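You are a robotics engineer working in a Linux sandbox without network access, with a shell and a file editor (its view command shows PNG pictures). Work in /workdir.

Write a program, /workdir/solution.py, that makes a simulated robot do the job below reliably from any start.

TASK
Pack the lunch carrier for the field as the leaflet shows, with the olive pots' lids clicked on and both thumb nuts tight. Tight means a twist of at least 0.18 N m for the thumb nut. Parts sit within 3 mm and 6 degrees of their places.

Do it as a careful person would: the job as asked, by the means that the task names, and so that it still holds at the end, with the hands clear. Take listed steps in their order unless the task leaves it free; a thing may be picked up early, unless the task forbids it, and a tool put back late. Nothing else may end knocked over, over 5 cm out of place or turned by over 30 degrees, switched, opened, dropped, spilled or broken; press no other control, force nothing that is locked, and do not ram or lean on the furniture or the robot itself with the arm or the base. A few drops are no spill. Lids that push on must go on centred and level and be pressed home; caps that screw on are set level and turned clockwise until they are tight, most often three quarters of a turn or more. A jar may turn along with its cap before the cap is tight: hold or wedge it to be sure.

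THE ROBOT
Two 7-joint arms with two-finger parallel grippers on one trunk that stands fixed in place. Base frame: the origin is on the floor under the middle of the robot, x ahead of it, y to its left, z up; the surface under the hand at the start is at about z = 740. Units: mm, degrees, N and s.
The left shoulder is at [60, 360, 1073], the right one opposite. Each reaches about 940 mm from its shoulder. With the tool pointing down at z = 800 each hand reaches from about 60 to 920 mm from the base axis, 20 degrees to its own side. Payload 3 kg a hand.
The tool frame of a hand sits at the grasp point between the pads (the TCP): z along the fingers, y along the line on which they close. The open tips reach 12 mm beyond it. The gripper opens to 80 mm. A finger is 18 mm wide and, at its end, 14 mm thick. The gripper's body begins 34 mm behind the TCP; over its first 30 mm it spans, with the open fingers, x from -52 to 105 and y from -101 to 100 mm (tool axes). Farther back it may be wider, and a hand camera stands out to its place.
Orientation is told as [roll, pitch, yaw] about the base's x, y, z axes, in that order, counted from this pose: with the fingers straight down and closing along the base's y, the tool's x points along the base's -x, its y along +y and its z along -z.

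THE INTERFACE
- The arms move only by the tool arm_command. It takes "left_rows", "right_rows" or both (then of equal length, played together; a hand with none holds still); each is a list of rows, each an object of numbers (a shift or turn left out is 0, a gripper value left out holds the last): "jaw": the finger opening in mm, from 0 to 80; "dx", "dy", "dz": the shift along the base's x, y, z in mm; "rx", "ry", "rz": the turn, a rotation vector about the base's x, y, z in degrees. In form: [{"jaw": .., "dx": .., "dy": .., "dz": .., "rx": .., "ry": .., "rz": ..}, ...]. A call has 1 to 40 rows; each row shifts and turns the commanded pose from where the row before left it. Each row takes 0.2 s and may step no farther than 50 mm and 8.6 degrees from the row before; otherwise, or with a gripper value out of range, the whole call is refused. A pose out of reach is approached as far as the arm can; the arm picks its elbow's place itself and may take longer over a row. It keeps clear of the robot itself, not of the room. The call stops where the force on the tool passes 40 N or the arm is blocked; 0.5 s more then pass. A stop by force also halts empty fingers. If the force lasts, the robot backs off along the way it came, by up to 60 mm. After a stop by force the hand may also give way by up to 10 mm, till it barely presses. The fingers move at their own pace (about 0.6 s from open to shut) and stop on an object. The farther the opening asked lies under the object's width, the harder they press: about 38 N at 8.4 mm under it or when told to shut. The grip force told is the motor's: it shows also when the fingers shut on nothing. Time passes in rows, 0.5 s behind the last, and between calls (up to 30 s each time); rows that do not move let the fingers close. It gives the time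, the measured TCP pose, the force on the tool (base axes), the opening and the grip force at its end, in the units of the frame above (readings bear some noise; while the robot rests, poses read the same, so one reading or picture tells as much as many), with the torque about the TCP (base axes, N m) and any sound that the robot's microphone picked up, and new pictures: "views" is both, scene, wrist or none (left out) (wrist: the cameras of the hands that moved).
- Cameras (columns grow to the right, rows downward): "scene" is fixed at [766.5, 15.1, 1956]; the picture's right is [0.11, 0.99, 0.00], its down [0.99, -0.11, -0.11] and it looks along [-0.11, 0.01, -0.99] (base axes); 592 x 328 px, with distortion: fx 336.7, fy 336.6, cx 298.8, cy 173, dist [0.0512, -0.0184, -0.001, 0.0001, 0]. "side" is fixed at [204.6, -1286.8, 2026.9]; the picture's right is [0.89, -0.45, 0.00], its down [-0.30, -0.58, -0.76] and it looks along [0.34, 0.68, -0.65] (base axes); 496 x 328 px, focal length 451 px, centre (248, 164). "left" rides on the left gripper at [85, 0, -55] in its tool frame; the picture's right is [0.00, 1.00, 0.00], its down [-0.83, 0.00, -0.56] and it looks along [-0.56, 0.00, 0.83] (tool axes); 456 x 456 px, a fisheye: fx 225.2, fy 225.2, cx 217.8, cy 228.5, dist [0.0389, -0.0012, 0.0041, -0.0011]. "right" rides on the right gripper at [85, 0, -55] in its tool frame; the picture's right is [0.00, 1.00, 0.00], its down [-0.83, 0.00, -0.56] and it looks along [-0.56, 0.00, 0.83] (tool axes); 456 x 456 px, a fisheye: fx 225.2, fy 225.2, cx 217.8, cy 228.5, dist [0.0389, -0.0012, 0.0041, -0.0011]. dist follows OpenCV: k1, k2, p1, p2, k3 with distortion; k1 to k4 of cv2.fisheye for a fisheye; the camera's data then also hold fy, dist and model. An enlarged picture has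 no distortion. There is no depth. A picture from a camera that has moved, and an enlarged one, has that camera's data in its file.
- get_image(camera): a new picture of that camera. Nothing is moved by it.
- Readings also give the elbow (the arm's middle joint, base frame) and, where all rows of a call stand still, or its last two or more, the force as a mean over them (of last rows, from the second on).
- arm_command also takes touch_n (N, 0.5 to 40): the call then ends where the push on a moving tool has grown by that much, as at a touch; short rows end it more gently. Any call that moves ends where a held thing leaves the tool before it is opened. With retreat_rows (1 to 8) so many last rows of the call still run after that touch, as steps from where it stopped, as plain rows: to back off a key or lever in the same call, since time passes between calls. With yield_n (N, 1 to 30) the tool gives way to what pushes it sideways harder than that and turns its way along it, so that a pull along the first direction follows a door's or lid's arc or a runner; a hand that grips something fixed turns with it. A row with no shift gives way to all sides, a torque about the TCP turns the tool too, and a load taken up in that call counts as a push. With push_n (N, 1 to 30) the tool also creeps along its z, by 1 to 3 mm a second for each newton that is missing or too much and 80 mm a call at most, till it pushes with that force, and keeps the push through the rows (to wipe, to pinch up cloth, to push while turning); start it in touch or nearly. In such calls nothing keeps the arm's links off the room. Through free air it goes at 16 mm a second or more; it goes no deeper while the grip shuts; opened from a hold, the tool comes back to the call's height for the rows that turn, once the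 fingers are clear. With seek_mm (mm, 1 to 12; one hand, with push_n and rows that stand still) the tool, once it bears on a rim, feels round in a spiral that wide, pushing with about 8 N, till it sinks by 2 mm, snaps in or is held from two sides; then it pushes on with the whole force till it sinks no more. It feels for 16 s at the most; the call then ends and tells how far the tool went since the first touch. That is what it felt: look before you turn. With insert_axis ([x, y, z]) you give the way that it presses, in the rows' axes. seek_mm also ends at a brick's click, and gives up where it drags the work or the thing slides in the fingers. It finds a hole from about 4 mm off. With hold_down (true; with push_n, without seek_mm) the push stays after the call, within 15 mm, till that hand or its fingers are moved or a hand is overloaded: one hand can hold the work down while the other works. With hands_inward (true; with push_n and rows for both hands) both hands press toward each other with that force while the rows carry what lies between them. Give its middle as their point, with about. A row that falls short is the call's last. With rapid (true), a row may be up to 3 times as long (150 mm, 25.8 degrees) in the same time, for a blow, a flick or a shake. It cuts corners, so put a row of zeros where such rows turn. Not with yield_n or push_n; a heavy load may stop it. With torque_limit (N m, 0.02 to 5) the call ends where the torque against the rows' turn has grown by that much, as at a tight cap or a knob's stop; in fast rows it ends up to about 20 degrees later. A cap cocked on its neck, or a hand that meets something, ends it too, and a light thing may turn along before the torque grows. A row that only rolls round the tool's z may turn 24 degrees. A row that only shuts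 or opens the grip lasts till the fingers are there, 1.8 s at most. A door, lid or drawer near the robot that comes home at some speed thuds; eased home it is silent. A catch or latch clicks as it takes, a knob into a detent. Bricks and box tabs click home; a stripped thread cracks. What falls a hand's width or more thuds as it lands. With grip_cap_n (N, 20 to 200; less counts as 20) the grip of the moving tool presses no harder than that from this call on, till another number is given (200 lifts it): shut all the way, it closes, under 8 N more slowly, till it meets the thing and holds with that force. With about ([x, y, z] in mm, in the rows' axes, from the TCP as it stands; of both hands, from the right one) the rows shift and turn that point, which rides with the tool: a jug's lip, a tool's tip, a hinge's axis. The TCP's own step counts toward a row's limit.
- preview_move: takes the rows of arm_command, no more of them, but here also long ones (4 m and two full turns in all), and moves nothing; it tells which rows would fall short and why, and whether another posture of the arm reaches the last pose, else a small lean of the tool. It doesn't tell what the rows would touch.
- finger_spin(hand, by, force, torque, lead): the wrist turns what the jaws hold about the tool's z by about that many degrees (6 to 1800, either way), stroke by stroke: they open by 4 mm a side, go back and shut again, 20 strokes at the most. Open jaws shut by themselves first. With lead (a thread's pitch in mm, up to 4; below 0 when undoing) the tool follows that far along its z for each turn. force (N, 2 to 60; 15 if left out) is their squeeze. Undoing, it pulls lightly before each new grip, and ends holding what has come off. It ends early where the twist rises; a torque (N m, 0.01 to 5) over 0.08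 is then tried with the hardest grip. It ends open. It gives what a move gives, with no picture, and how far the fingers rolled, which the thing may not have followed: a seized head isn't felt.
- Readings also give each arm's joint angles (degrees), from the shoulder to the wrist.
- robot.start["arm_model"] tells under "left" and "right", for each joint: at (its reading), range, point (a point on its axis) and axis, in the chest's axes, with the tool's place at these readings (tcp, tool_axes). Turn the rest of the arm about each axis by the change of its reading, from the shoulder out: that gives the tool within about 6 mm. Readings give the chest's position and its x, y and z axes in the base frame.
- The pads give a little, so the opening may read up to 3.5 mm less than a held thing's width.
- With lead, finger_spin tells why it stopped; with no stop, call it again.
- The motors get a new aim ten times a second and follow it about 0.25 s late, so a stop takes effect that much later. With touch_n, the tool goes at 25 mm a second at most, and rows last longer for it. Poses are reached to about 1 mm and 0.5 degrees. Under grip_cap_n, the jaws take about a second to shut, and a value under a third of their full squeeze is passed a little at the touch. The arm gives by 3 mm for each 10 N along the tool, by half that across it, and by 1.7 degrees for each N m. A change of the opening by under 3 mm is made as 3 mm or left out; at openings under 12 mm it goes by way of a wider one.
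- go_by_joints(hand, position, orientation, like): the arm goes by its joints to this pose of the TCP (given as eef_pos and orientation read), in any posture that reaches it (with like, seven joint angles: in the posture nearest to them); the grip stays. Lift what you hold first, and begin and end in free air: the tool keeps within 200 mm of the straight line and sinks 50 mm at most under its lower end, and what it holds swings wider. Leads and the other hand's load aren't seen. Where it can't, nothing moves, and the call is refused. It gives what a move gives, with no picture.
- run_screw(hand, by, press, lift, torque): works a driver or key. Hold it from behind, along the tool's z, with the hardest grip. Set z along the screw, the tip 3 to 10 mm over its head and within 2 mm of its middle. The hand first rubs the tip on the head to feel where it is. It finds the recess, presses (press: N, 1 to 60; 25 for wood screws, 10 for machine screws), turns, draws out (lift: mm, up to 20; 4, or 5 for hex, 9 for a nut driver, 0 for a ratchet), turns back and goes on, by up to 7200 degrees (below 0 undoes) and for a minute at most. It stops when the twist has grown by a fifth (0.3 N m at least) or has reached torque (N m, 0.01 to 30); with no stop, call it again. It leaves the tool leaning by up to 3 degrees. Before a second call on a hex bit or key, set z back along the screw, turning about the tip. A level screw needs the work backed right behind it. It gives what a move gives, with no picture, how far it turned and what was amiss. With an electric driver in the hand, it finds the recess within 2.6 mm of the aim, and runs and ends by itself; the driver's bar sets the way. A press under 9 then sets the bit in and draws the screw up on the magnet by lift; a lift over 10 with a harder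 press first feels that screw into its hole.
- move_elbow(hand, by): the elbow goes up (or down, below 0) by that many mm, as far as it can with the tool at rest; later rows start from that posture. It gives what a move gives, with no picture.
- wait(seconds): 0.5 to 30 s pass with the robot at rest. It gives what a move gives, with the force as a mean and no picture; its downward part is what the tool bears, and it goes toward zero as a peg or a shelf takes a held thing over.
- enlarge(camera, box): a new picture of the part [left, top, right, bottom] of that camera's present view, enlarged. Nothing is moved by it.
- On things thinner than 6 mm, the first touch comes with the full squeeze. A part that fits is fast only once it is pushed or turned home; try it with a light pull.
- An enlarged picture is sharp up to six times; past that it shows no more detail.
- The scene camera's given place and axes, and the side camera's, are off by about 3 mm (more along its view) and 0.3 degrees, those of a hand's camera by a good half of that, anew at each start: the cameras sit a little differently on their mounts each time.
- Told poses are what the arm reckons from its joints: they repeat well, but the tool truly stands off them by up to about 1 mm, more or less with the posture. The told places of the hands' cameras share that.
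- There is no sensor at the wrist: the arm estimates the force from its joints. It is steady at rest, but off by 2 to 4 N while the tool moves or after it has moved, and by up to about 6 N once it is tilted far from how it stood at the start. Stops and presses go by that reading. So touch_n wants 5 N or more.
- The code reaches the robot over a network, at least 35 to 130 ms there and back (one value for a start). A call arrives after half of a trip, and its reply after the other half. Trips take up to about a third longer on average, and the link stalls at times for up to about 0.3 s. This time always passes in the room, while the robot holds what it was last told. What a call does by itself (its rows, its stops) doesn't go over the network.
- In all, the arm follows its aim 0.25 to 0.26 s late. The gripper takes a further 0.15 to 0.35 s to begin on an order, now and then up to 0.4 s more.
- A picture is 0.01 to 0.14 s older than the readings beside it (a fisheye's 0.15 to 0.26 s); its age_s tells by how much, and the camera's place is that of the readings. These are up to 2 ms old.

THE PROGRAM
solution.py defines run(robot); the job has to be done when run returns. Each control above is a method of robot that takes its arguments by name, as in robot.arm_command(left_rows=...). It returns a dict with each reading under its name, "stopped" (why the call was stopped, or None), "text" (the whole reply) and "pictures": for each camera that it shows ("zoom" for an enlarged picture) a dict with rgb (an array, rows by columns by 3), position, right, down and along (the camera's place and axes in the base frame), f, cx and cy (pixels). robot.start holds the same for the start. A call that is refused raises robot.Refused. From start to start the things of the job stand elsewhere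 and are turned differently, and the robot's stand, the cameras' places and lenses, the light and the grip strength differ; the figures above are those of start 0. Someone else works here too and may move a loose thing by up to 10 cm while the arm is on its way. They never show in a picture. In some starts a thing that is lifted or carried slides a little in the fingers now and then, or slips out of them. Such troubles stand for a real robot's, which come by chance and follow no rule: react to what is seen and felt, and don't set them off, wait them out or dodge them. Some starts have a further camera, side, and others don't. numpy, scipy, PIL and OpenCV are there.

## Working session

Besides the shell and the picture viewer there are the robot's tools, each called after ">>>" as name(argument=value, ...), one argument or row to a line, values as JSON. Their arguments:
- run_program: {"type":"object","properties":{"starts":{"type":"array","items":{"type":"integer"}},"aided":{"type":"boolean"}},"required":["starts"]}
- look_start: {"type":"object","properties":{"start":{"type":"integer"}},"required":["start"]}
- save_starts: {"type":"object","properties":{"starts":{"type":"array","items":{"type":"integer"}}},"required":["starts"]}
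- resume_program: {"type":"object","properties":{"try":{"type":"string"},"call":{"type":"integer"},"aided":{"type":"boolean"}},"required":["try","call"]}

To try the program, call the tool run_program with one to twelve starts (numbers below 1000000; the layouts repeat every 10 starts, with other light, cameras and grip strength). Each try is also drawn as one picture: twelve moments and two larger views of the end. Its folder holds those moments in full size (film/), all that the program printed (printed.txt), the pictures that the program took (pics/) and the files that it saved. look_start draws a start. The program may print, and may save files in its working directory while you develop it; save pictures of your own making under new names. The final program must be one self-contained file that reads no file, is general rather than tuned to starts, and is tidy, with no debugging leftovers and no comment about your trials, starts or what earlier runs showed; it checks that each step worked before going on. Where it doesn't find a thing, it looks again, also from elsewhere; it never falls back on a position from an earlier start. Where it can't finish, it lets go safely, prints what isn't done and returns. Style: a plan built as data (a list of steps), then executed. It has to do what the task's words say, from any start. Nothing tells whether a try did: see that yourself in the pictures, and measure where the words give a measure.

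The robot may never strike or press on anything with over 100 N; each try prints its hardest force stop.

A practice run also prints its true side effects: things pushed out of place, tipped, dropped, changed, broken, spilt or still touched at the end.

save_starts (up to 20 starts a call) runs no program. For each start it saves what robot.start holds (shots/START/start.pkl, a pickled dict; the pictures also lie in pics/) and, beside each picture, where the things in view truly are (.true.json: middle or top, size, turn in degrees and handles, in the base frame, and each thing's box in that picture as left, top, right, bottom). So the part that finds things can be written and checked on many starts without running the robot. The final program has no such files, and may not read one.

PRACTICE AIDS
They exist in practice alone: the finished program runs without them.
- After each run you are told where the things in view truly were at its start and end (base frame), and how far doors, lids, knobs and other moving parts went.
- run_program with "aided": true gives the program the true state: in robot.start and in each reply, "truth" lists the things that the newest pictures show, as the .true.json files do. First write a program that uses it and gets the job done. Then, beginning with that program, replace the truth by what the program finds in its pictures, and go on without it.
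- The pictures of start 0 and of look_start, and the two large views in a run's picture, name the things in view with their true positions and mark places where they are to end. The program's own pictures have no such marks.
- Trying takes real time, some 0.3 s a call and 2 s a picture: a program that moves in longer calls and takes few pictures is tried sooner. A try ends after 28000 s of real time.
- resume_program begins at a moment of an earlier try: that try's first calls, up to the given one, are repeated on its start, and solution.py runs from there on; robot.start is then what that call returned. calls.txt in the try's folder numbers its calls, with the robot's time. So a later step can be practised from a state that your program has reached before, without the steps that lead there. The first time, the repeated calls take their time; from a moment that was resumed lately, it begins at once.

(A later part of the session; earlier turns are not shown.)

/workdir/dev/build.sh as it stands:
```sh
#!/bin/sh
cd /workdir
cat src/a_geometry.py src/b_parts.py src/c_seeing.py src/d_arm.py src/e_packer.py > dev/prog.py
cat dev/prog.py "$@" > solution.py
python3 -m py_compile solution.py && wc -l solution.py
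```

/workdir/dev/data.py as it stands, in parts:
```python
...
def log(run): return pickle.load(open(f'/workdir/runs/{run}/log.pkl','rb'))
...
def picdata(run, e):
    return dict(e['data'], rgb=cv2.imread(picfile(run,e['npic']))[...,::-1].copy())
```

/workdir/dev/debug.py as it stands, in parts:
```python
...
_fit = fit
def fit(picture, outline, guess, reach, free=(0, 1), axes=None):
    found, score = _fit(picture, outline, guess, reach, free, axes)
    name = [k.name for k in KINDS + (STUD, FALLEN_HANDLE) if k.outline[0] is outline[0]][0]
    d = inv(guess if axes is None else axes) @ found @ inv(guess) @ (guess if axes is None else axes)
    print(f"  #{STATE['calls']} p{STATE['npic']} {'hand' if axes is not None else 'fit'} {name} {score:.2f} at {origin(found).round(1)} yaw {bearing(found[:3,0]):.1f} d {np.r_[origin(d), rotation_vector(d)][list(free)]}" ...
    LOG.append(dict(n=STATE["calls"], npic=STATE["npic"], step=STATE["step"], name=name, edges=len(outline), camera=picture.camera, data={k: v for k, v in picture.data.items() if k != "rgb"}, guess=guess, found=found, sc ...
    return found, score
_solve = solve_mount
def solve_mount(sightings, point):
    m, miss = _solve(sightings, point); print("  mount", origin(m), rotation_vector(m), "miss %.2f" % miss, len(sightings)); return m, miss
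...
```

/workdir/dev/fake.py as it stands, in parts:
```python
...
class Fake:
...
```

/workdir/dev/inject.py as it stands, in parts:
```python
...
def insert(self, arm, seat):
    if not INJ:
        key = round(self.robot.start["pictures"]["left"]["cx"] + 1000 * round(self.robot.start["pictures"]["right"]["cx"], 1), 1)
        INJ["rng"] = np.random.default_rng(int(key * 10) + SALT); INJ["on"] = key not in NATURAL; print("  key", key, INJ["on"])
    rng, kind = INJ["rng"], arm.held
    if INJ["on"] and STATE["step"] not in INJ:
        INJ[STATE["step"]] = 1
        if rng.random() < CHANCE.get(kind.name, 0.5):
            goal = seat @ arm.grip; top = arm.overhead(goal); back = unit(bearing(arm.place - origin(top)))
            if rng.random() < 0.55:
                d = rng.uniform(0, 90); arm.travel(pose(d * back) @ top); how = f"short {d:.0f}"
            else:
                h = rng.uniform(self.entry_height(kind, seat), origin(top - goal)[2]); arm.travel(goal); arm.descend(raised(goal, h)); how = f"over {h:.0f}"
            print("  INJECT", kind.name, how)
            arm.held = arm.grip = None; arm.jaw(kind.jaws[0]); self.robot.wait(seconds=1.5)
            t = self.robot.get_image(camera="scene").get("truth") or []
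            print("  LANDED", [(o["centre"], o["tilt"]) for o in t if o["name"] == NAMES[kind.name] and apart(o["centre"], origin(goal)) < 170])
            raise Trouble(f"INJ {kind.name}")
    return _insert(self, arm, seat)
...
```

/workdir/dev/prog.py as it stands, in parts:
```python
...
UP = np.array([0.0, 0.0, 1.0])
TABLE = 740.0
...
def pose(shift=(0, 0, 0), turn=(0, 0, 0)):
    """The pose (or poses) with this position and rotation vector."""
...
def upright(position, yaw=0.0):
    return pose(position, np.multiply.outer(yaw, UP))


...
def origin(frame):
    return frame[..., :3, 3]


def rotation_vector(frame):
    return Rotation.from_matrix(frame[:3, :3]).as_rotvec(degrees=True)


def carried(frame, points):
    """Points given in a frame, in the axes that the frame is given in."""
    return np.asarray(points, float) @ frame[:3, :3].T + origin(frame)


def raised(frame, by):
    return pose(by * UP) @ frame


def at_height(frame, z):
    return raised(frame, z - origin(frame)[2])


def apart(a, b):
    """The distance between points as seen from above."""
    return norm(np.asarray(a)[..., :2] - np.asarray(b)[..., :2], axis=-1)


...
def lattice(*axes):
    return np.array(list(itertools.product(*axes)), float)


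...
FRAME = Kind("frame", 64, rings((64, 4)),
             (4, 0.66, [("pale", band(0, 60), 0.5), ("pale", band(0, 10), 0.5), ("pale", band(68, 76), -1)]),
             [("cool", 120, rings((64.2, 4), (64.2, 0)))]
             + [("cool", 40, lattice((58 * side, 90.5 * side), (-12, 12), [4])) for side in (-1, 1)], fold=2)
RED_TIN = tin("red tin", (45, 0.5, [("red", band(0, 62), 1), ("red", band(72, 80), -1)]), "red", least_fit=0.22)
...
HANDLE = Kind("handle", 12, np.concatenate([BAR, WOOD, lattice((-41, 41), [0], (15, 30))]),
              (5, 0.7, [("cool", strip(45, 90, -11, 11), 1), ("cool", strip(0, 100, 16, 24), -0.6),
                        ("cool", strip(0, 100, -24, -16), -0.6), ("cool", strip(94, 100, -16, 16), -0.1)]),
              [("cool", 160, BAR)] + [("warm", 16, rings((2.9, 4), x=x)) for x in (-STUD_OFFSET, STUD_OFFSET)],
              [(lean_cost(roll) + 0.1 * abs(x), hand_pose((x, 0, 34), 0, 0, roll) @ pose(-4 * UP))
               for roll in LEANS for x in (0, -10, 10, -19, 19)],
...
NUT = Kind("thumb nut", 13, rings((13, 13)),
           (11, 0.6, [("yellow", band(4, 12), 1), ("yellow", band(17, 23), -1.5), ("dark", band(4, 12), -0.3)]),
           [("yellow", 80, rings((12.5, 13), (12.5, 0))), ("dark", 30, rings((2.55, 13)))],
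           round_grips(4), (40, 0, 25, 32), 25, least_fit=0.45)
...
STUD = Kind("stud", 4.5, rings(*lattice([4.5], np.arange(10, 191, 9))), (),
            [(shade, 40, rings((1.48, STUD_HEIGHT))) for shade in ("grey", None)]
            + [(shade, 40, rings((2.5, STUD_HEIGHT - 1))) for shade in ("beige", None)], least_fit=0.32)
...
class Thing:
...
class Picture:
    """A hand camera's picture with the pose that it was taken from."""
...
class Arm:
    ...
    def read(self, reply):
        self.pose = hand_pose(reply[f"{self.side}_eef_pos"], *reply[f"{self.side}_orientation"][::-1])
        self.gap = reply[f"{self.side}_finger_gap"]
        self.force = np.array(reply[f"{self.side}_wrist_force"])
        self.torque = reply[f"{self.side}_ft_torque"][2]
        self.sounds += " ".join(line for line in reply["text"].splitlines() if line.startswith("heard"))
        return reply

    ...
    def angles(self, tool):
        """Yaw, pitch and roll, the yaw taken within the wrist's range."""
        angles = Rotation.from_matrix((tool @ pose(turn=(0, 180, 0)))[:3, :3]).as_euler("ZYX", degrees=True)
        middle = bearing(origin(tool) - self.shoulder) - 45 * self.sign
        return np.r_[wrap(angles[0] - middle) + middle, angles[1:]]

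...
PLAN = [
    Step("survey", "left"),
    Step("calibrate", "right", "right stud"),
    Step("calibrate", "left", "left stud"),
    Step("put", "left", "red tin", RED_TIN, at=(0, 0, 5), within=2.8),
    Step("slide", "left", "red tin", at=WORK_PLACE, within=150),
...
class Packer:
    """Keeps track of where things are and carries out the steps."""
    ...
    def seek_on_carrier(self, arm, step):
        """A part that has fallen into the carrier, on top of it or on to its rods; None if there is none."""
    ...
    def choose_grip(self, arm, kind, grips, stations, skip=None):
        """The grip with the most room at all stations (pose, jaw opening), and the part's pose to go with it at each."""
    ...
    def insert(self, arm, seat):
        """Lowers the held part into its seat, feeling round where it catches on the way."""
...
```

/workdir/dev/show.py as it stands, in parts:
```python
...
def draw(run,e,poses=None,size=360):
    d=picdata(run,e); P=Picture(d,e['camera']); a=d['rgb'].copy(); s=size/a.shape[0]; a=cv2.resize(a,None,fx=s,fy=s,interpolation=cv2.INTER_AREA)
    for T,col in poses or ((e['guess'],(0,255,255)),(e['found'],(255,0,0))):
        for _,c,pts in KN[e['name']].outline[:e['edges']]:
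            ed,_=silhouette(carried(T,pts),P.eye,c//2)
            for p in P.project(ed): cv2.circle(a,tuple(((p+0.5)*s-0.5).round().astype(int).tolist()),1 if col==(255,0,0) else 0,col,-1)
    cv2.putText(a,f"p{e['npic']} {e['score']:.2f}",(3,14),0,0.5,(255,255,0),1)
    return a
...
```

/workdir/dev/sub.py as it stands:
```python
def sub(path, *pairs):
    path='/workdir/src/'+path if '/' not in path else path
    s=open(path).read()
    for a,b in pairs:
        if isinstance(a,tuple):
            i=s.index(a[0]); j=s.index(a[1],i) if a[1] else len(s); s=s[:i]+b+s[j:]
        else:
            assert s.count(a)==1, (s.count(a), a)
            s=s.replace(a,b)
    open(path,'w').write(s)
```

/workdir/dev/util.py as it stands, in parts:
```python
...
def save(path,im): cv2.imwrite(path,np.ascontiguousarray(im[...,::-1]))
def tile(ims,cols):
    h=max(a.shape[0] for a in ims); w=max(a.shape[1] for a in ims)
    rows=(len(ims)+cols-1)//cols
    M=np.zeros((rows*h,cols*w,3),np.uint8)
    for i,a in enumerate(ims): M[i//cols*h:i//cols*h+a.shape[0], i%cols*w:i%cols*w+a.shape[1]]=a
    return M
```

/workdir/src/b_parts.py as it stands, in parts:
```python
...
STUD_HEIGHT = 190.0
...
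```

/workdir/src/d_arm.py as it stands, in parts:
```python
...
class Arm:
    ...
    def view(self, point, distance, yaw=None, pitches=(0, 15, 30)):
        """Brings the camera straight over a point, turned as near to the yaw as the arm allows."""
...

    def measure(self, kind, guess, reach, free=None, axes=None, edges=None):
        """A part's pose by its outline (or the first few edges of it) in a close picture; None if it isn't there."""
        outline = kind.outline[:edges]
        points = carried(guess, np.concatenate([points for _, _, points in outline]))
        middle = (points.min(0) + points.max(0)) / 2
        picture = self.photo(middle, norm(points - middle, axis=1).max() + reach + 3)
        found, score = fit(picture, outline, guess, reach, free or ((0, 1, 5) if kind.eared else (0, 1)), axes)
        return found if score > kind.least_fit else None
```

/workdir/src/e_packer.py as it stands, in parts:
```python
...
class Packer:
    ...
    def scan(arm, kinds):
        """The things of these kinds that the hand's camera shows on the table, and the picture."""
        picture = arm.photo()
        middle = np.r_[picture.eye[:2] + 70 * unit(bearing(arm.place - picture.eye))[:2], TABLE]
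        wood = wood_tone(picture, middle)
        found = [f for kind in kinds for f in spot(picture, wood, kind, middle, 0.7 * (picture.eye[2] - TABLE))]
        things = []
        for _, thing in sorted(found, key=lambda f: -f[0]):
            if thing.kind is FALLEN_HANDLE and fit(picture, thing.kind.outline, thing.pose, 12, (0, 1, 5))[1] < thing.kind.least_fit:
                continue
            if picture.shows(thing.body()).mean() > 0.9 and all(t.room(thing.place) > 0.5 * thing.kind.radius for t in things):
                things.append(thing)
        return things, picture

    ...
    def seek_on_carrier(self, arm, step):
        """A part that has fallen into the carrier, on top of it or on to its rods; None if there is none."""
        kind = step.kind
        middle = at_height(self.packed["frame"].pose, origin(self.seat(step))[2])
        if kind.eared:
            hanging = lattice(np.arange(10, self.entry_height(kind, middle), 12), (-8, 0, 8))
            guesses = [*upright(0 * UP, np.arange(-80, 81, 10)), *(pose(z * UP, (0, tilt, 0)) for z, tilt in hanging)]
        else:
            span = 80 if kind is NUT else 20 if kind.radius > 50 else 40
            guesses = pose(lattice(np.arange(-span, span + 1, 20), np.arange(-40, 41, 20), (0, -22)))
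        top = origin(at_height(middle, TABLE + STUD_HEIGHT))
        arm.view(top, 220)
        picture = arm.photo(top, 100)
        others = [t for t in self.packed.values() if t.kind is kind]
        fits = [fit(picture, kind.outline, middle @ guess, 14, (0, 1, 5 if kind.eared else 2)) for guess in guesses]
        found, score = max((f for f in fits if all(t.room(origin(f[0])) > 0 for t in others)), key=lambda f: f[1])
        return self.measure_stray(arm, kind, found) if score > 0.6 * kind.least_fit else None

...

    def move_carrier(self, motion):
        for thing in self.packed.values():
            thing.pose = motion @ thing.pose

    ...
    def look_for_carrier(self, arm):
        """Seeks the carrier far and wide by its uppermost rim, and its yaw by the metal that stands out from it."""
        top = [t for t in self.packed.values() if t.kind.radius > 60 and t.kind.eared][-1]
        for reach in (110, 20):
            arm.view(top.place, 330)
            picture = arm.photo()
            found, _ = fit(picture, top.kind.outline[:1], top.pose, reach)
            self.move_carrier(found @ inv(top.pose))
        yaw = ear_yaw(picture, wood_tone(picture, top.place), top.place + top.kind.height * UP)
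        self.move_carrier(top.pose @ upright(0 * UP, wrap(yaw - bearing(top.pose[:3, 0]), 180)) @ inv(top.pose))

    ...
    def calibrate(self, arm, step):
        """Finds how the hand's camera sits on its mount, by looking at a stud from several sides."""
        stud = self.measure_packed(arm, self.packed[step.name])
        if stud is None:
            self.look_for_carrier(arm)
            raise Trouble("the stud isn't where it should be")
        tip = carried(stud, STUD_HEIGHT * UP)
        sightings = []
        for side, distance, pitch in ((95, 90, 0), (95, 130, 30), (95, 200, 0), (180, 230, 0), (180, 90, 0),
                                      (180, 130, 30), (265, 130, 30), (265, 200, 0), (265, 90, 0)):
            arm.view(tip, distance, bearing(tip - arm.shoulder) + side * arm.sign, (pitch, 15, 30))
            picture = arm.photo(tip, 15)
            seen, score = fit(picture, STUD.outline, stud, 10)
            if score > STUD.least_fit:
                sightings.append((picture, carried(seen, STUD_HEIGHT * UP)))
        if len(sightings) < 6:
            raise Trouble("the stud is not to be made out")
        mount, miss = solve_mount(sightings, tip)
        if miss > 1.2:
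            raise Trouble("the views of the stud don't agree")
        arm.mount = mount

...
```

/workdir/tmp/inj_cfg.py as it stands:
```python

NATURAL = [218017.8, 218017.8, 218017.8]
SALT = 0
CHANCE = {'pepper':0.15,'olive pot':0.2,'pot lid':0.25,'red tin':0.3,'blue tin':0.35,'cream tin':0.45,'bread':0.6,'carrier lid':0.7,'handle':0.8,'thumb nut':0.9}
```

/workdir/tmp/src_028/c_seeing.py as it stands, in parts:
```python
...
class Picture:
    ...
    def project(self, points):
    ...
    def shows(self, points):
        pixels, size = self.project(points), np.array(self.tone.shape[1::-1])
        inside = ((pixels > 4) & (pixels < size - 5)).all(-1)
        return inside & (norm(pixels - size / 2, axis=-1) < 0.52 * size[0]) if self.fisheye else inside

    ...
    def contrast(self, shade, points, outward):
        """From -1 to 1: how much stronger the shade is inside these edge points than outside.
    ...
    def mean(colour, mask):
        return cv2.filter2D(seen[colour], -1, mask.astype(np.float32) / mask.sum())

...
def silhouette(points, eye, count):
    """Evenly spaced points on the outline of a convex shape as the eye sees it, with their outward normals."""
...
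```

```bash
cd /workdir/dev; python3 - <<'E'
from sub import sub
sub('/workdir/dev/inject.py',('round(self.robot.start["pictures"]["left"]["cx"] + 1000 * round(self.robot.start["pictures"]["right"]["cx"], 1), 1)','int(self.robot.start["pictures"]["left"]["rgb"].sum(dtype=np.int64))'))
E
cd ..; python3 - <<'E'
import cv2,numpy as np
key=lambda n:int(cv2.imread(f'/workdir/runs/028_start{n}/pics/000_left.png').sum(dtype=np.int64))
print({n:key(n) for n in (28,33,37,38)})
open('/workdir/tmp/inj_cfg.py','w').write(f"\nNATURAL = {[key(n) for n in (28,33,37)]}\nSALT = 0\nCHANCE = {{'pepper':0.15,'olive pot':0.2,'pot lid':0.25,'red tin':0.3,'blue tin':0.35,'cream tin':0.45,'bread':0.6,'carrier lid':0.7,'handle':0.8,'thumb nut':0.9}}\n")
E
dev/build.sh dev/debug.py dev/inject.py tmp/inj_cfg.py; python3 -m pyflakes dev/prog.py 2>&1 | head -3
cat > tmp/seek.py <<'E'
import sys,pickle; sys.path.insert(0,'dev')
from show import *; from fake import Fake
run='028_start33'; L={e['npic']:e for e in log(run)}
r=Fake(0); p=Packer(r); fr=upright((777,4,740),-89)
p.packed={"frame":Thing(FRAME,fr),"left stud":Thing(STUD,fr@pose((-79,0,0))),"right stud":Thing(STUD,fr@pose((79,0,0)))}
a=p.arms['right']; seq=iter([132,128,128,128,128])
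def photo(*x):
    e=L[next(seq)]; return Picture(picdata(run,e),e['camera'])
a.photo=photo
t=p.seek_on_carrier(a,[s for s in PLAN if s.name=='right nut'][0]); print(t.pose.round(2), carried(t.pose,6.5*UP))
save('m.png',draw(run,L[128],[(t.pose,(255,0,0))]))
p.first_seen=[Thing(RED_TIN,upright((850,230,740),90))]; p.packed['handle']=Thing(HANDLE,raised(fr,178))
g,P=p.choose_grip(a,NUT,NUT.grips,[(t.pose,t.opening)],t); print(a.angles(P@g),origin(P@g))
E
time python3 tmp/seek.py
```

```text
{28: 78073439, 33: 72416927, 37: 72855570, 38: 60497035}
1427 solution.py
python3.13: No module named pyflakesTraceback (most recent call last):
  File "/workdir/tmp/seek.py", line 10, in <module>
    t=p.seek_on_carrier(a,[s for s in PLAN if s.name=='right nut'][0]); print(t.pose.round(2), carried(t.pose,6.5*UP))
                                                                              ^^^^^^
AttributeError: 'NoneType' object has no attribute 'pose'

real	0m4.954s
user	0m4.734s
sys	0m0.489s
```

```bash
cd /workdir; cat > tmp/seek2.py <<'E'
import sys; sys.path.insert(0,'dev')
import prog
_f=prog.fit; R=[]
def f(*a):
    r=_f(*a); R.append((round(float(r[1]),2),prog.origin(r[0]).round().tolist(),prog.rotation_vector(prog.inv(a[2])@r[0]).round().tolist())); return r
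prog.fit=f
try: exec(open('tmp/seek.py').read())
except Exception as e: print(e)
print(sorted(R[:90],reverse=True)[:5],R[90:])
save('m.png',tile([picdata(run,L[132])['rgb']],1))
E
python3 tmp/seek2.py
```

```text
'NoneType' object has no attribute 'pose'
[(0.82, [783.0, -72.0, 899.0], [0.0, 0.0, 0.0]), (0.82, [783.0, -73.0, 898.0], [0.0, 0.0, 0.0]), (0.82, [783.0, -73.0, 895.0], [0.0, 0.0, 0.0]), (0.81, [783.0, -72.0, 900.0], [0.0, 0.0, 0.0]), (0.8, [783.0, -71.0, 901.0], [0.0, 0.0, 0.0])] [(0.32, [780.0, -69.0, 892.0], [0.0, 0.0, 0.0]), (0.34, [784.0, -69.0, 892.0], [7.0, 5.0, 0.0]), (0.34, [784.0, -69.0, 891.0], [0.0, -0.0, -0.0]), (0.31, [783.0, -68.0, 888.0], [-8.0, 2.0, -1.0])]
```

View /workdir/tmp/m.png

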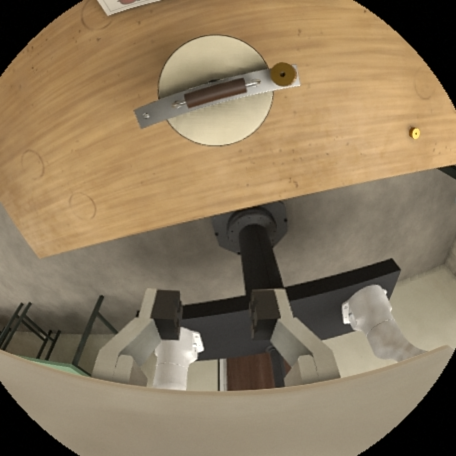

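```bash
cd /workdir/dev; python3 - <<'E'
from sub import sub
sub('c_seeing.py',
(('def fit(picture, outline','def solve_mount'),'''def fit(pictures, outline, guess, reach, free=(0, 1), axes=None):
    """The pose near the guess at which an outline matches the pictures best, and how well (0 to 1).

    free lists what may change, of the shifts (0 to 2) and turns (3 to 5) in the given axes (the part's own
    if left out). A search over a grid comes first, then least squares on the nearest edges.
    """
    axes = guess if axes is None else axes
    size = max(norm(carried(inv(axes) @ guess, points), axis=1).max() for _, _, points in outline)
    twists = np.diag([1, 1, 1] + [1 / size] * 3)[list(free)]
    middle = carried(guess, outline[0][2].mean(0))
    pixel = 1 / norm(np.diff(pictures[0].project([middle, middle + pictures[0].camera[:3, 0]]), axis=0))
    steps = np.linspace(-1, 1, int(2500 ** (1 / len(free))) | 1)
    for span in (reach, reach / 4, 0, 0, 0):
        edges = []
        for picture, (shade, count, points) in itertools.product(pictures, outline):
            edge, normal = silhouette(carried(guess, points), picture.eye, count // 2 if span else count)
            local = carried(inv(axes), edge)
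            motion = (twists[:, None, :3] + np.cross(twists[:, None, 3:], local)) @ axes[:3, :3].T
            edges.append((picture, shade, edge, normal, motion))
        if span:
            trials = span * lattice(*[steps] * len(free))
            width = max(0.7 * span * (steps[1] - steps[0]), 1.5 * pixel)
            score = sum((picture.contrast(shade, edge + np.tensordot(trials, motion, 1), width * normal)
                         * picture.shows(edge)).sum(1) for picture, shade, edge, normal, motion in edges)
            change = trials[np.argmax(score - 0.1 * norm(trials, axis=1) / span)]
        else:
            offsets = np.linspace(-1, 1, 61) * max(min(1.2, 0.1 * np.ptp(outline[0][2][:, 0])), 3 * pixel)
            strength = np.hstack([picture.contrast(shade, edge + offsets[:, None, None] * normal, 1.5 * pixel * normal)
                                  for picture, shade, edge, normal, _ in edges])
            strength = gaussian_filter1d(strength, 0.7 * pixel / (offsets[1] - offsets[0]), axis=0)
            shown = np.concatenate([picture.shows(edge) for picture, _, edge, _, _ in edges])
            miss = offsets[strength.argmax(0)]
            weight = shown * strength.max(0).clip(0) * (1 - (miss / offsets[-1]) ** 2)
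            lever = np.hstack([(motion * normal).sum(-1) for *_, normal, motion in edges]) * weight
            change = np.linalg.solve(lever @ lever.T + 0.3 * np.eye(len(free)), lever @ (weight * miss))
        twist = change @ twists
        guess = axes @ pose(twist[:3], np.degrees(twist[3:])) @ inv(axes) @ guess
    return guess, weight.sum() / max(shown.sum(), len(shown) / 3)


'''))
sub('d_arm.py',('fit(picture, outline','fit([picture], outline'),
('''    def measure(self, kind''','''    def photo_pair(self, point, radius, distance):
        """Two pictures of a point from above, one from either side, which together tell heights."""
        pictures = []
        for side in (1, -1):
            self.view(point + [0, 0.25 * distance * side * self.sign, 0], distance)
            pictures.append(self.photo(point, radius))
        return pictures

    def measure(self, kind'''))
sub('e_packer.py',
('fit(picture, thing.kind.outline','fit([picture], thing.kind.outline'),
('fit(picture, top.kind','fit([picture], top.kind'),
('fit(picture, STUD','fit([picture], STUD'),
(('''        top = origin(at_height(middle, TABLE + STUD_HEIGHT))''','''    def move_carrier'''),'''        pictures = arm.photo_pair(origin(middle) + kind.height * UP, 105, max(200, 1130 - origin(middle)[2] - kind.height))
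        others = [t for t in self.packed.values() if t.kind is kind]
        fits = [fit(pictures, kind.outline, middle @ guess, 14, (0, 1, 5 if kind.eared else 2)) for guess in guesses]
        found, score = max((f for f in fits if all(apart(t.place, origin(f[0])) > 12 for t in others)), key=lambda f: f[1])
        if kind.radius < 40 and not kind.eared:
            pictures = arm.photo_pair(origin(found) + kind.height * UP, kind.radius + 15, 130)
        for reach in (10, 5, 2):
            axes = found @ pose(0.8 * kind.height * UP)
            found, score = fit(pictures, kind.outline, found, reach, range(6 if kind.eared else 5), axes)
        return Thing(kind, found) if score > kind.least_fit else None

'''))
sub('/workdir/dev/debug.py',('''def fit(picture, outline, guess, reach, free=(0, 1), axes=None):
    found, score = _fit(picture, outline, guess, reach, free, axes)
''','''def fit(pictures, outline, guess, reach, free=(0, 1), axes=None):
    found, score = _fit(pictures, outline, guess, reach, free, axes); picture = pictures[-1]
    if len(pictures) > 1 and reach == 14:
        if STATE.get("best", (0, 0))[0] == STATE["calls"] and score <= STATE["best"][1]: return found, score
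        STATE["best"] = (STATE["calls"], score)
'''),
('''{'hand' if axes is not None else 'fit'}''','''{'pair' if len(pictures) > 1 else 'hand' if axes is not None else 'fit'}'''),
('''guess=guess, found=found,''','''first=dict(camera=pictures[0].camera, npic=STATE["npic"] - 1, data={k: v for k, v in pictures[0].data.items() if k != "rgb"}) if len(pictures) > 1 else None, guess=guess, found=found,'''))
E
cd ..; dev/build.sh dev/debug.py dev/inject.py tmp/inj_cfg.py; sed -i 's/\[132,128,128,128,128\]/[132,129,128,130]/' tmp/seek.py; sed -i 's/\[132,129,128,130\]/[132,128,128,130]/' tmp/seek.py; sed -i '$d' tmp/seek2.py; time python3 tmp/seek2.py
```

```text
1425 solution.py
[[-3.0000e-02  1.0000e+00  5.0000e-02  7.8085e+02]
 [-8.7000e-01 -5.0000e-02  5.0000e-01 -6.9580e+01]
 [ 5.0000e-01 -3.0000e-02  8.7000e-01  9.2593e+02]
 [ 0.0000e+00  0.0000e+00  0.0000e+00  1.0000e+00]] [781.19384054 -66.3501928  931.55713607]
[82.82387434  8.01053674 -0.63455478] [781.39252716 -63.98841745 940.15049739]
[(0.61, [781.0, -65.0, 921.0], [0.0, 0.0, 0.0]), (0.6, [781.0, -65.0, 921.0], [0.0, 0.0, 0.0]), (0.59, [781.0, -65.0, 921.0], [0.0, 0.0, 0.0]), (0.57, [781.0, -65.0, 921.0], [0.0, 0.0, 0.0]), (0.56, [781.0, -65.0, 920.0], [0.0, 0.0, 0.0])] [(0.44, [786.0, -68.0, 935.0], [21.0, -19.0, 3.0]), (0.75, [781.0, -70.0, 926.0], [-24.0, -10.0, 0.0]), (0.76, [781.0, -70.0, 926.0], [-0.0, -0.0, 0.0])]
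real	0m7.612s
user	0m7.181s
sys	0m0.968s
```

View /workdir/tmp/m.png

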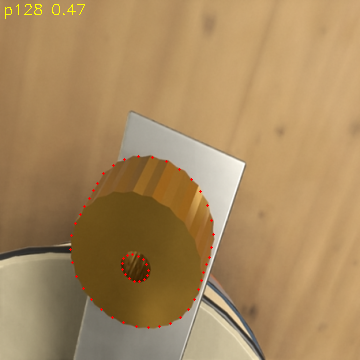

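```bash
cd /workdir && ls && wc -l src/* solution.py && cat dev/build.sh && cat dev/inject.py tmp/inj_cfg.py && cat dev/debug.py
```

```text
__pycache__
dev
pics
runs
shots
solution.py
src
start0
tmp
    97 src/a_geometry.py
   155 src/b_parts.py
   193 src/c_seeing.py
   218 src/d_arm.py
   612 src/e_packer.py
  1425 solution.py
  2700 total
#!/bin/sh
cd /workdir
cat src/a_geometry.py src/b_parts.py src/c_seeing.py src/d_arm.py src/e_packer.py > dev/prog.py
cat dev/prog.py "$@" > solution.py
python3 -m py_compile solution.py && wc -l solution.py

# ======================= injected drops
import os
_insert = Packer.insert
INJ = {}
def insert(self, arm, seat):
    if not INJ:
        key = int(self.robot.start["pictures"]["left"]["rgb"].sum(dtype=np.int64))
        INJ["rng"] = np.random.default_rng(int(key * 10) + SALT); INJ["on"] = key not in NATURAL; print("  key", key, INJ["on"])
    rng, kind = INJ["rng"], arm.held
    if INJ["on"] and STATE["step"] not in INJ:
        INJ[STATE["step"]] = 1
        if rng.random() < CHANCE.get(kind.name, 0.5):
            goal = seat @ arm.grip; top = arm.overhead(goal); back = unit(bearing(arm.place - origin(top)))
            if rng.random() < 0.55:
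                d = rng.uniform(0, 90); arm.travel(pose(d * back) @ top); how = f"short {d:.0f}"
            else:
                h = rng.uniform(self.entry_height(kind, seat), origin(top - goal)[2]); arm.travel(goal); arm.descend(raised(goal, h)); how = f"over {h:.0f}"
            print("  INJECT", kind.name, how)
            arm.held = arm.grip = None; arm.jaw(kind.jaws[0]); self.robot.wait(seconds=1.5)
            t = self.robot.get_image(camera="scene").get("truth") or []
            print("  LANDED", [(o["centre"], o["tilt"]) for o in t if o["name"] == NAMES[kind.name] and apart(o["centre"], origin(goal)) < 170])
            raise Trouble(f"INJ {kind.name}")
    return _insert(self, arm, seat)
Packer.insert = insert
NAMES = {"frame":"carrier frame","red tin":"red lunch tin","blue tin":"blue lunch tin","cream tin":"cream lunch tin","pepper":"stuffed pepper","olive pot":"olive pot","pot lid":"olive pot lid","bread":"sesame bread ring","carrier lid":"carrier lid","handle":"carrier handle","thumb nut":"thumb nut"}
TRIES = 4

NATURAL = [78073439, 72416927, 72855570]
SALT = 0
CHANCE = {'pepper':0.15,'olive pot':0.2,'pot lid':0.25,'red tin':0.3,'blue tin':0.35,'cream tin':0.45,'bread':0.6,'carrier lid':0.7,'handle':0.8,'thumb nut':0.9}


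# ======================= debug layer
import pickle, time, traceback
np.set_printoptions(precision=2, suppress=True, linewidth=200)
LOG = []; TEXTS = []; STATE = dict(step="", calls=0, reply=None)
class Spy:
    def __init__(s, robot): s._r = robot; s.start = robot.start; s.Refused = robot.Refused
    def __getattr__(s, name):
        def call(**k):
            r = getattr(s._r, name)(**k); STATE["calls"] += 1; STATE["reply"] = r
            if name in ("enlarge", "get_image"): STATE["npic"] = STATE.get("npic", 0) + 1
            else:
                STATE["moves"] = STATE.get("moves", 0) + 1
                TEXTS.append(f"#{STATE['calls']} {name} " + str({a: (b if not a.endswith('rows') else (len(b), {q: round(sum(x.get(q, 0) for x in b), 1) for q in ('dx', 'dy', 'dz', 'rx', 'ry', 'rz')}, b[-1].get('jaw'))) for a, b in k.items()}) + "\n" + "\n".join("    " + l for l in r["text"].splitlines() if not l.startswith("truth")))
            if name == "finger_spin": print(f"  #{STATE['calls']} spin {k['by']} {k['torque']} rolled", r.get("fingers rolled"), r.get("strokes"), r[k["hand"] + "_eef_pos"], r[k["hand"] + "_orientation"], r[k["hand"] + "_finger_gap"], r["clock"], r["stopped"])
            elif r.get("stopped"): print("    stop:", r["stopped"][:28], r["stopped"][28:][:60] if "changed by as much" not in r["stopped"] else "touch", [r[a + "_eef_pos"] for a in ("left", "right") if a + "_rows" in k or k.get("hand") == a], [r[a + "_wrist_force"] for a in ("left", "right") if a + "_rows" in k])
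            for l in r["text"].splitlines():
                if l.startswith("heard") or "out of reach" in l: print("    " + l)
            return r
        return call
def truth_near(name_pose):
    t = (STATE["reply"] or {}).get("truth")
    if not t: return ""
    t = t["things"] if isinstance(t, dict) else t
    if not t: return ""
    o = min(t, key=lambda o: norm(np.r_[o["centre"][:2], o["foot_top_z"][0]] - origin(name_pose)))
    d = origin(name_pose) - np.r_[o["centre"][:2], o["foot_top_z"][0]]
    extra = "".join(f" || frame {f['centre'][:2]} {f['yaw']}" for f in t if f["name"] == "carrier frame" and STATE["step"].startswith("tighten"))
    return (f" | err {d.round(1)} yaw {o['yaw']} tilt {o['tilt']}" if norm(d) < 25 else "") + extra
_fit = fit
def fit(pictures, outline, guess, reach, free=(0, 1), axes=None):
    found, score = _fit(pictures, outline, guess, reach, free, axes); picture = pictures[-1]
    if len(pictures) > 1 and reach == 14:
        if STATE.get("best", (0, 0))[0] == STATE["calls"] and score <= STATE["best"][1]: return found, score
        STATE["best"] = (STATE["calls"], score)
    name = [k.name for k in KINDS + (STUD, FALLEN_HANDLE) if k.outline[0] is outline[0]][0]
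    d = inv(guess if axes is None else axes) @ found @ inv(guess) @ (guess if axes is None else axes)
    print(f"  #{STATE['calls']} p{STATE['npic']} {'pair' if len(pictures) > 1 else 'hand' if axes is not None else 'fit'} {name} {score:.2f} at {origin(found).round(1)} yaw {bearing(found[:3,0]):.1f} d {np.r_[origin(d), rotation_vector(d)][list(free)]}" + (truth_near(found) if name != "stud" else ""))
    LOG.append(dict(n=STATE["calls"], npic=STATE["npic"], step=STATE["step"], name=name, edges=len(outline), camera=picture.camera, data={k: v for k, v in picture.data.items() if k != "rgb"}, first=dict(camera=pictures[0].camera, npic=STATE["npic"] - 1, data={k: v for k, v in pictures[0].data.items() if k != "rgb"}) if len(pictures) > 1 else None, guess=guess, found=found, score=score, reach=reach, free=free, axes=axes, truth=(STATE["reply"] or {}).get("truth")))
    return found, score
_solve = solve_mount
def solve_mount(sightings, point):
    m, miss = _solve(sightings, point); print("  mount", origin(m), rotation_vector(m), "miss %.2f" % miss, len(sightings)); return m, miss
SNAPS = []; RESUME = None; STOP_AT = None
def freeze(x):
    if isinstance(x, Kind): return ("Kind", x.name)
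    if isinstance(x, Step): return ("Step", x.action, x.name)
    if isinstance(x, Thing): return ("Thing", freeze(vars(x)))
    if isinstance(x, np.ndarray): return ("array", x.tolist())
    if isinstance(x, dict): return {k: freeze(v) for k, v in x.items()}
    if isinstance(x, list): return [freeze(v) for v in x]
    return x.item() if isinstance(x, np.generic) else x
def thaw(x):
    if isinstance(x, tuple) and x:
        if x[0] == "Kind": return [k for k in KINDS + (STUD, FALLEN_HANDLE) if k.name == x[1]][0]
        if x[0] == "Step": return [s for s in PLAN if (s.action, s.name) == x[1:]][0]
        if x[0] == "Thing": return Thing(**thaw(x[1]))
        if x[0] == "array": return np.array(x[1])
    if isinstance(x, dict): return {k: thaw(v) for k, v in x.items()}
    if isinstance(x, list): return [thaw(v) for v in x]
    return x
_init = Packer.__init__
def init(self, robot):
    if RESUME:
        STATE["calls"] = RESUME["call"]
        pics = {s: robot.get_image(camera=s) for s in ("left", "right")}
        robot.start = dict(robot.wait(seconds=0.5), pictures={s: p["pictures"][s] for s, p in pics.items()})
    _init(self, robot)
    if RESUME:
        vars(self).update(thaw(RESUME["state"]))
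        for s, a in self.arms.items(): vars(a).update(thaw(RESUME["arms"][s])); a.read(robot.start)
        index = [i for i, s in enumerate(PLAN) if f"{s.action} {s.name}" == RESUME["step"]][0]
        self.first = PLAN[index]
Packer.__init__ = init
_do = Packer.do
def do(self, step):
    if getattr(self, "first", None):
        if step is not self.first: return
        self.first = None
    if STOP_AT == f"{step.action} {step.name}": raise SystemError("stopped as asked")
    STATE["step"] = f"{step.action} {step.name}"; print(f"== {STATE['step']} (call {STATE['calls']})")
    SNAPS.append(dict(call=STATE["calls"], step=STATE["step"], index=[i for i, s in enumerate(PLAN) if s is step][0], state=freeze({k: v for k, v in vars(self).items() if k not in ("robot", "arms")}),
                      arms={a.side: freeze({k: v for k, v in vars(a).items() if k not in ("robot", "lens")}) for a in self.arms.values()}))
    return _do(self, step)
Packer.do = do
_choose = Packer.choose_grip
def choose_grip(self, arm, kind, grips, stations, skip=None):
    c = _choose(self, arm, kind, grips, stations, skip); pts = self.obstacles(skip)
    print("  grip", kind.name, [(arm.angles(p @ c[0]).round().tolist(), round(float(arm.clearance(p @ c[0], g, pts)), 1)) for p, (_, g) in zip(c[1:], stations)]); return c
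Packer.choose_grip = choose_grip
_refresh = Packer.refresh
def refresh(self, arm):
    old = list(self.loose); _refresh(self, arm)
    new = [t for t in self.loose if not any(o.kind is t.kind and apart(o.place, t.place) < 15 for o in old)]
    gone = [t for t in old if not any(o.kind is t.kind and apart(o.place, t.place) < 15 for o in self.loose)]
    if new or gone: print(f"  #{STATE['calls']} new", [(t.kind.name, *t.place[:2].round().astype(int).tolist()) for t in new], "gone", [(t.kind.name, *t.place[:2].round().astype(int).tolist()) for t in gone])
Packer.refresh = refresh
_lower = Arm.lower
def lower(self, height, beyond):
    z = self.place[2]; p = self.place.copy(); _lower(self, height, beyond); print(f"  lowered: left {height - (z - self.place[2]):.1f} side {(self.place - p)[:2]} F {self.force} gap {self.gap}")
Arm.lower = lower
_try = Arm.try_torque
def try_torque(self):
    t = _try(self); print(f"  TORQUE {t:.2f}"); return t
Arm.try_torque = try_torque
_run = run
def run(robot):
    t0 = time.time()
    import contextlib, io
    out = io.StringIO()
    with contextlib.redirect_stdout(out):
        try: _run(Spy(robot))
        except Exception: print(traceback.format_exc())
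    open("dbg.txt", "w").write(out.getvalue())
    print("\n".join(l[:110] for l in out.getvalue().splitlines() if l and not l.startswith(("  ", "==")))[-200:])
    open("texts.txt", "w").write("\n".join(TEXTS))
    pickle.dump(LOG, open("log.pkl", "wb")); pickle.dump(SNAPS, open("snaps.pkl", "wb"))
    print("calls", STATE["calls"], "real", int(time.time() - t0), "clock", STATE["reply"].get("clock"))
```

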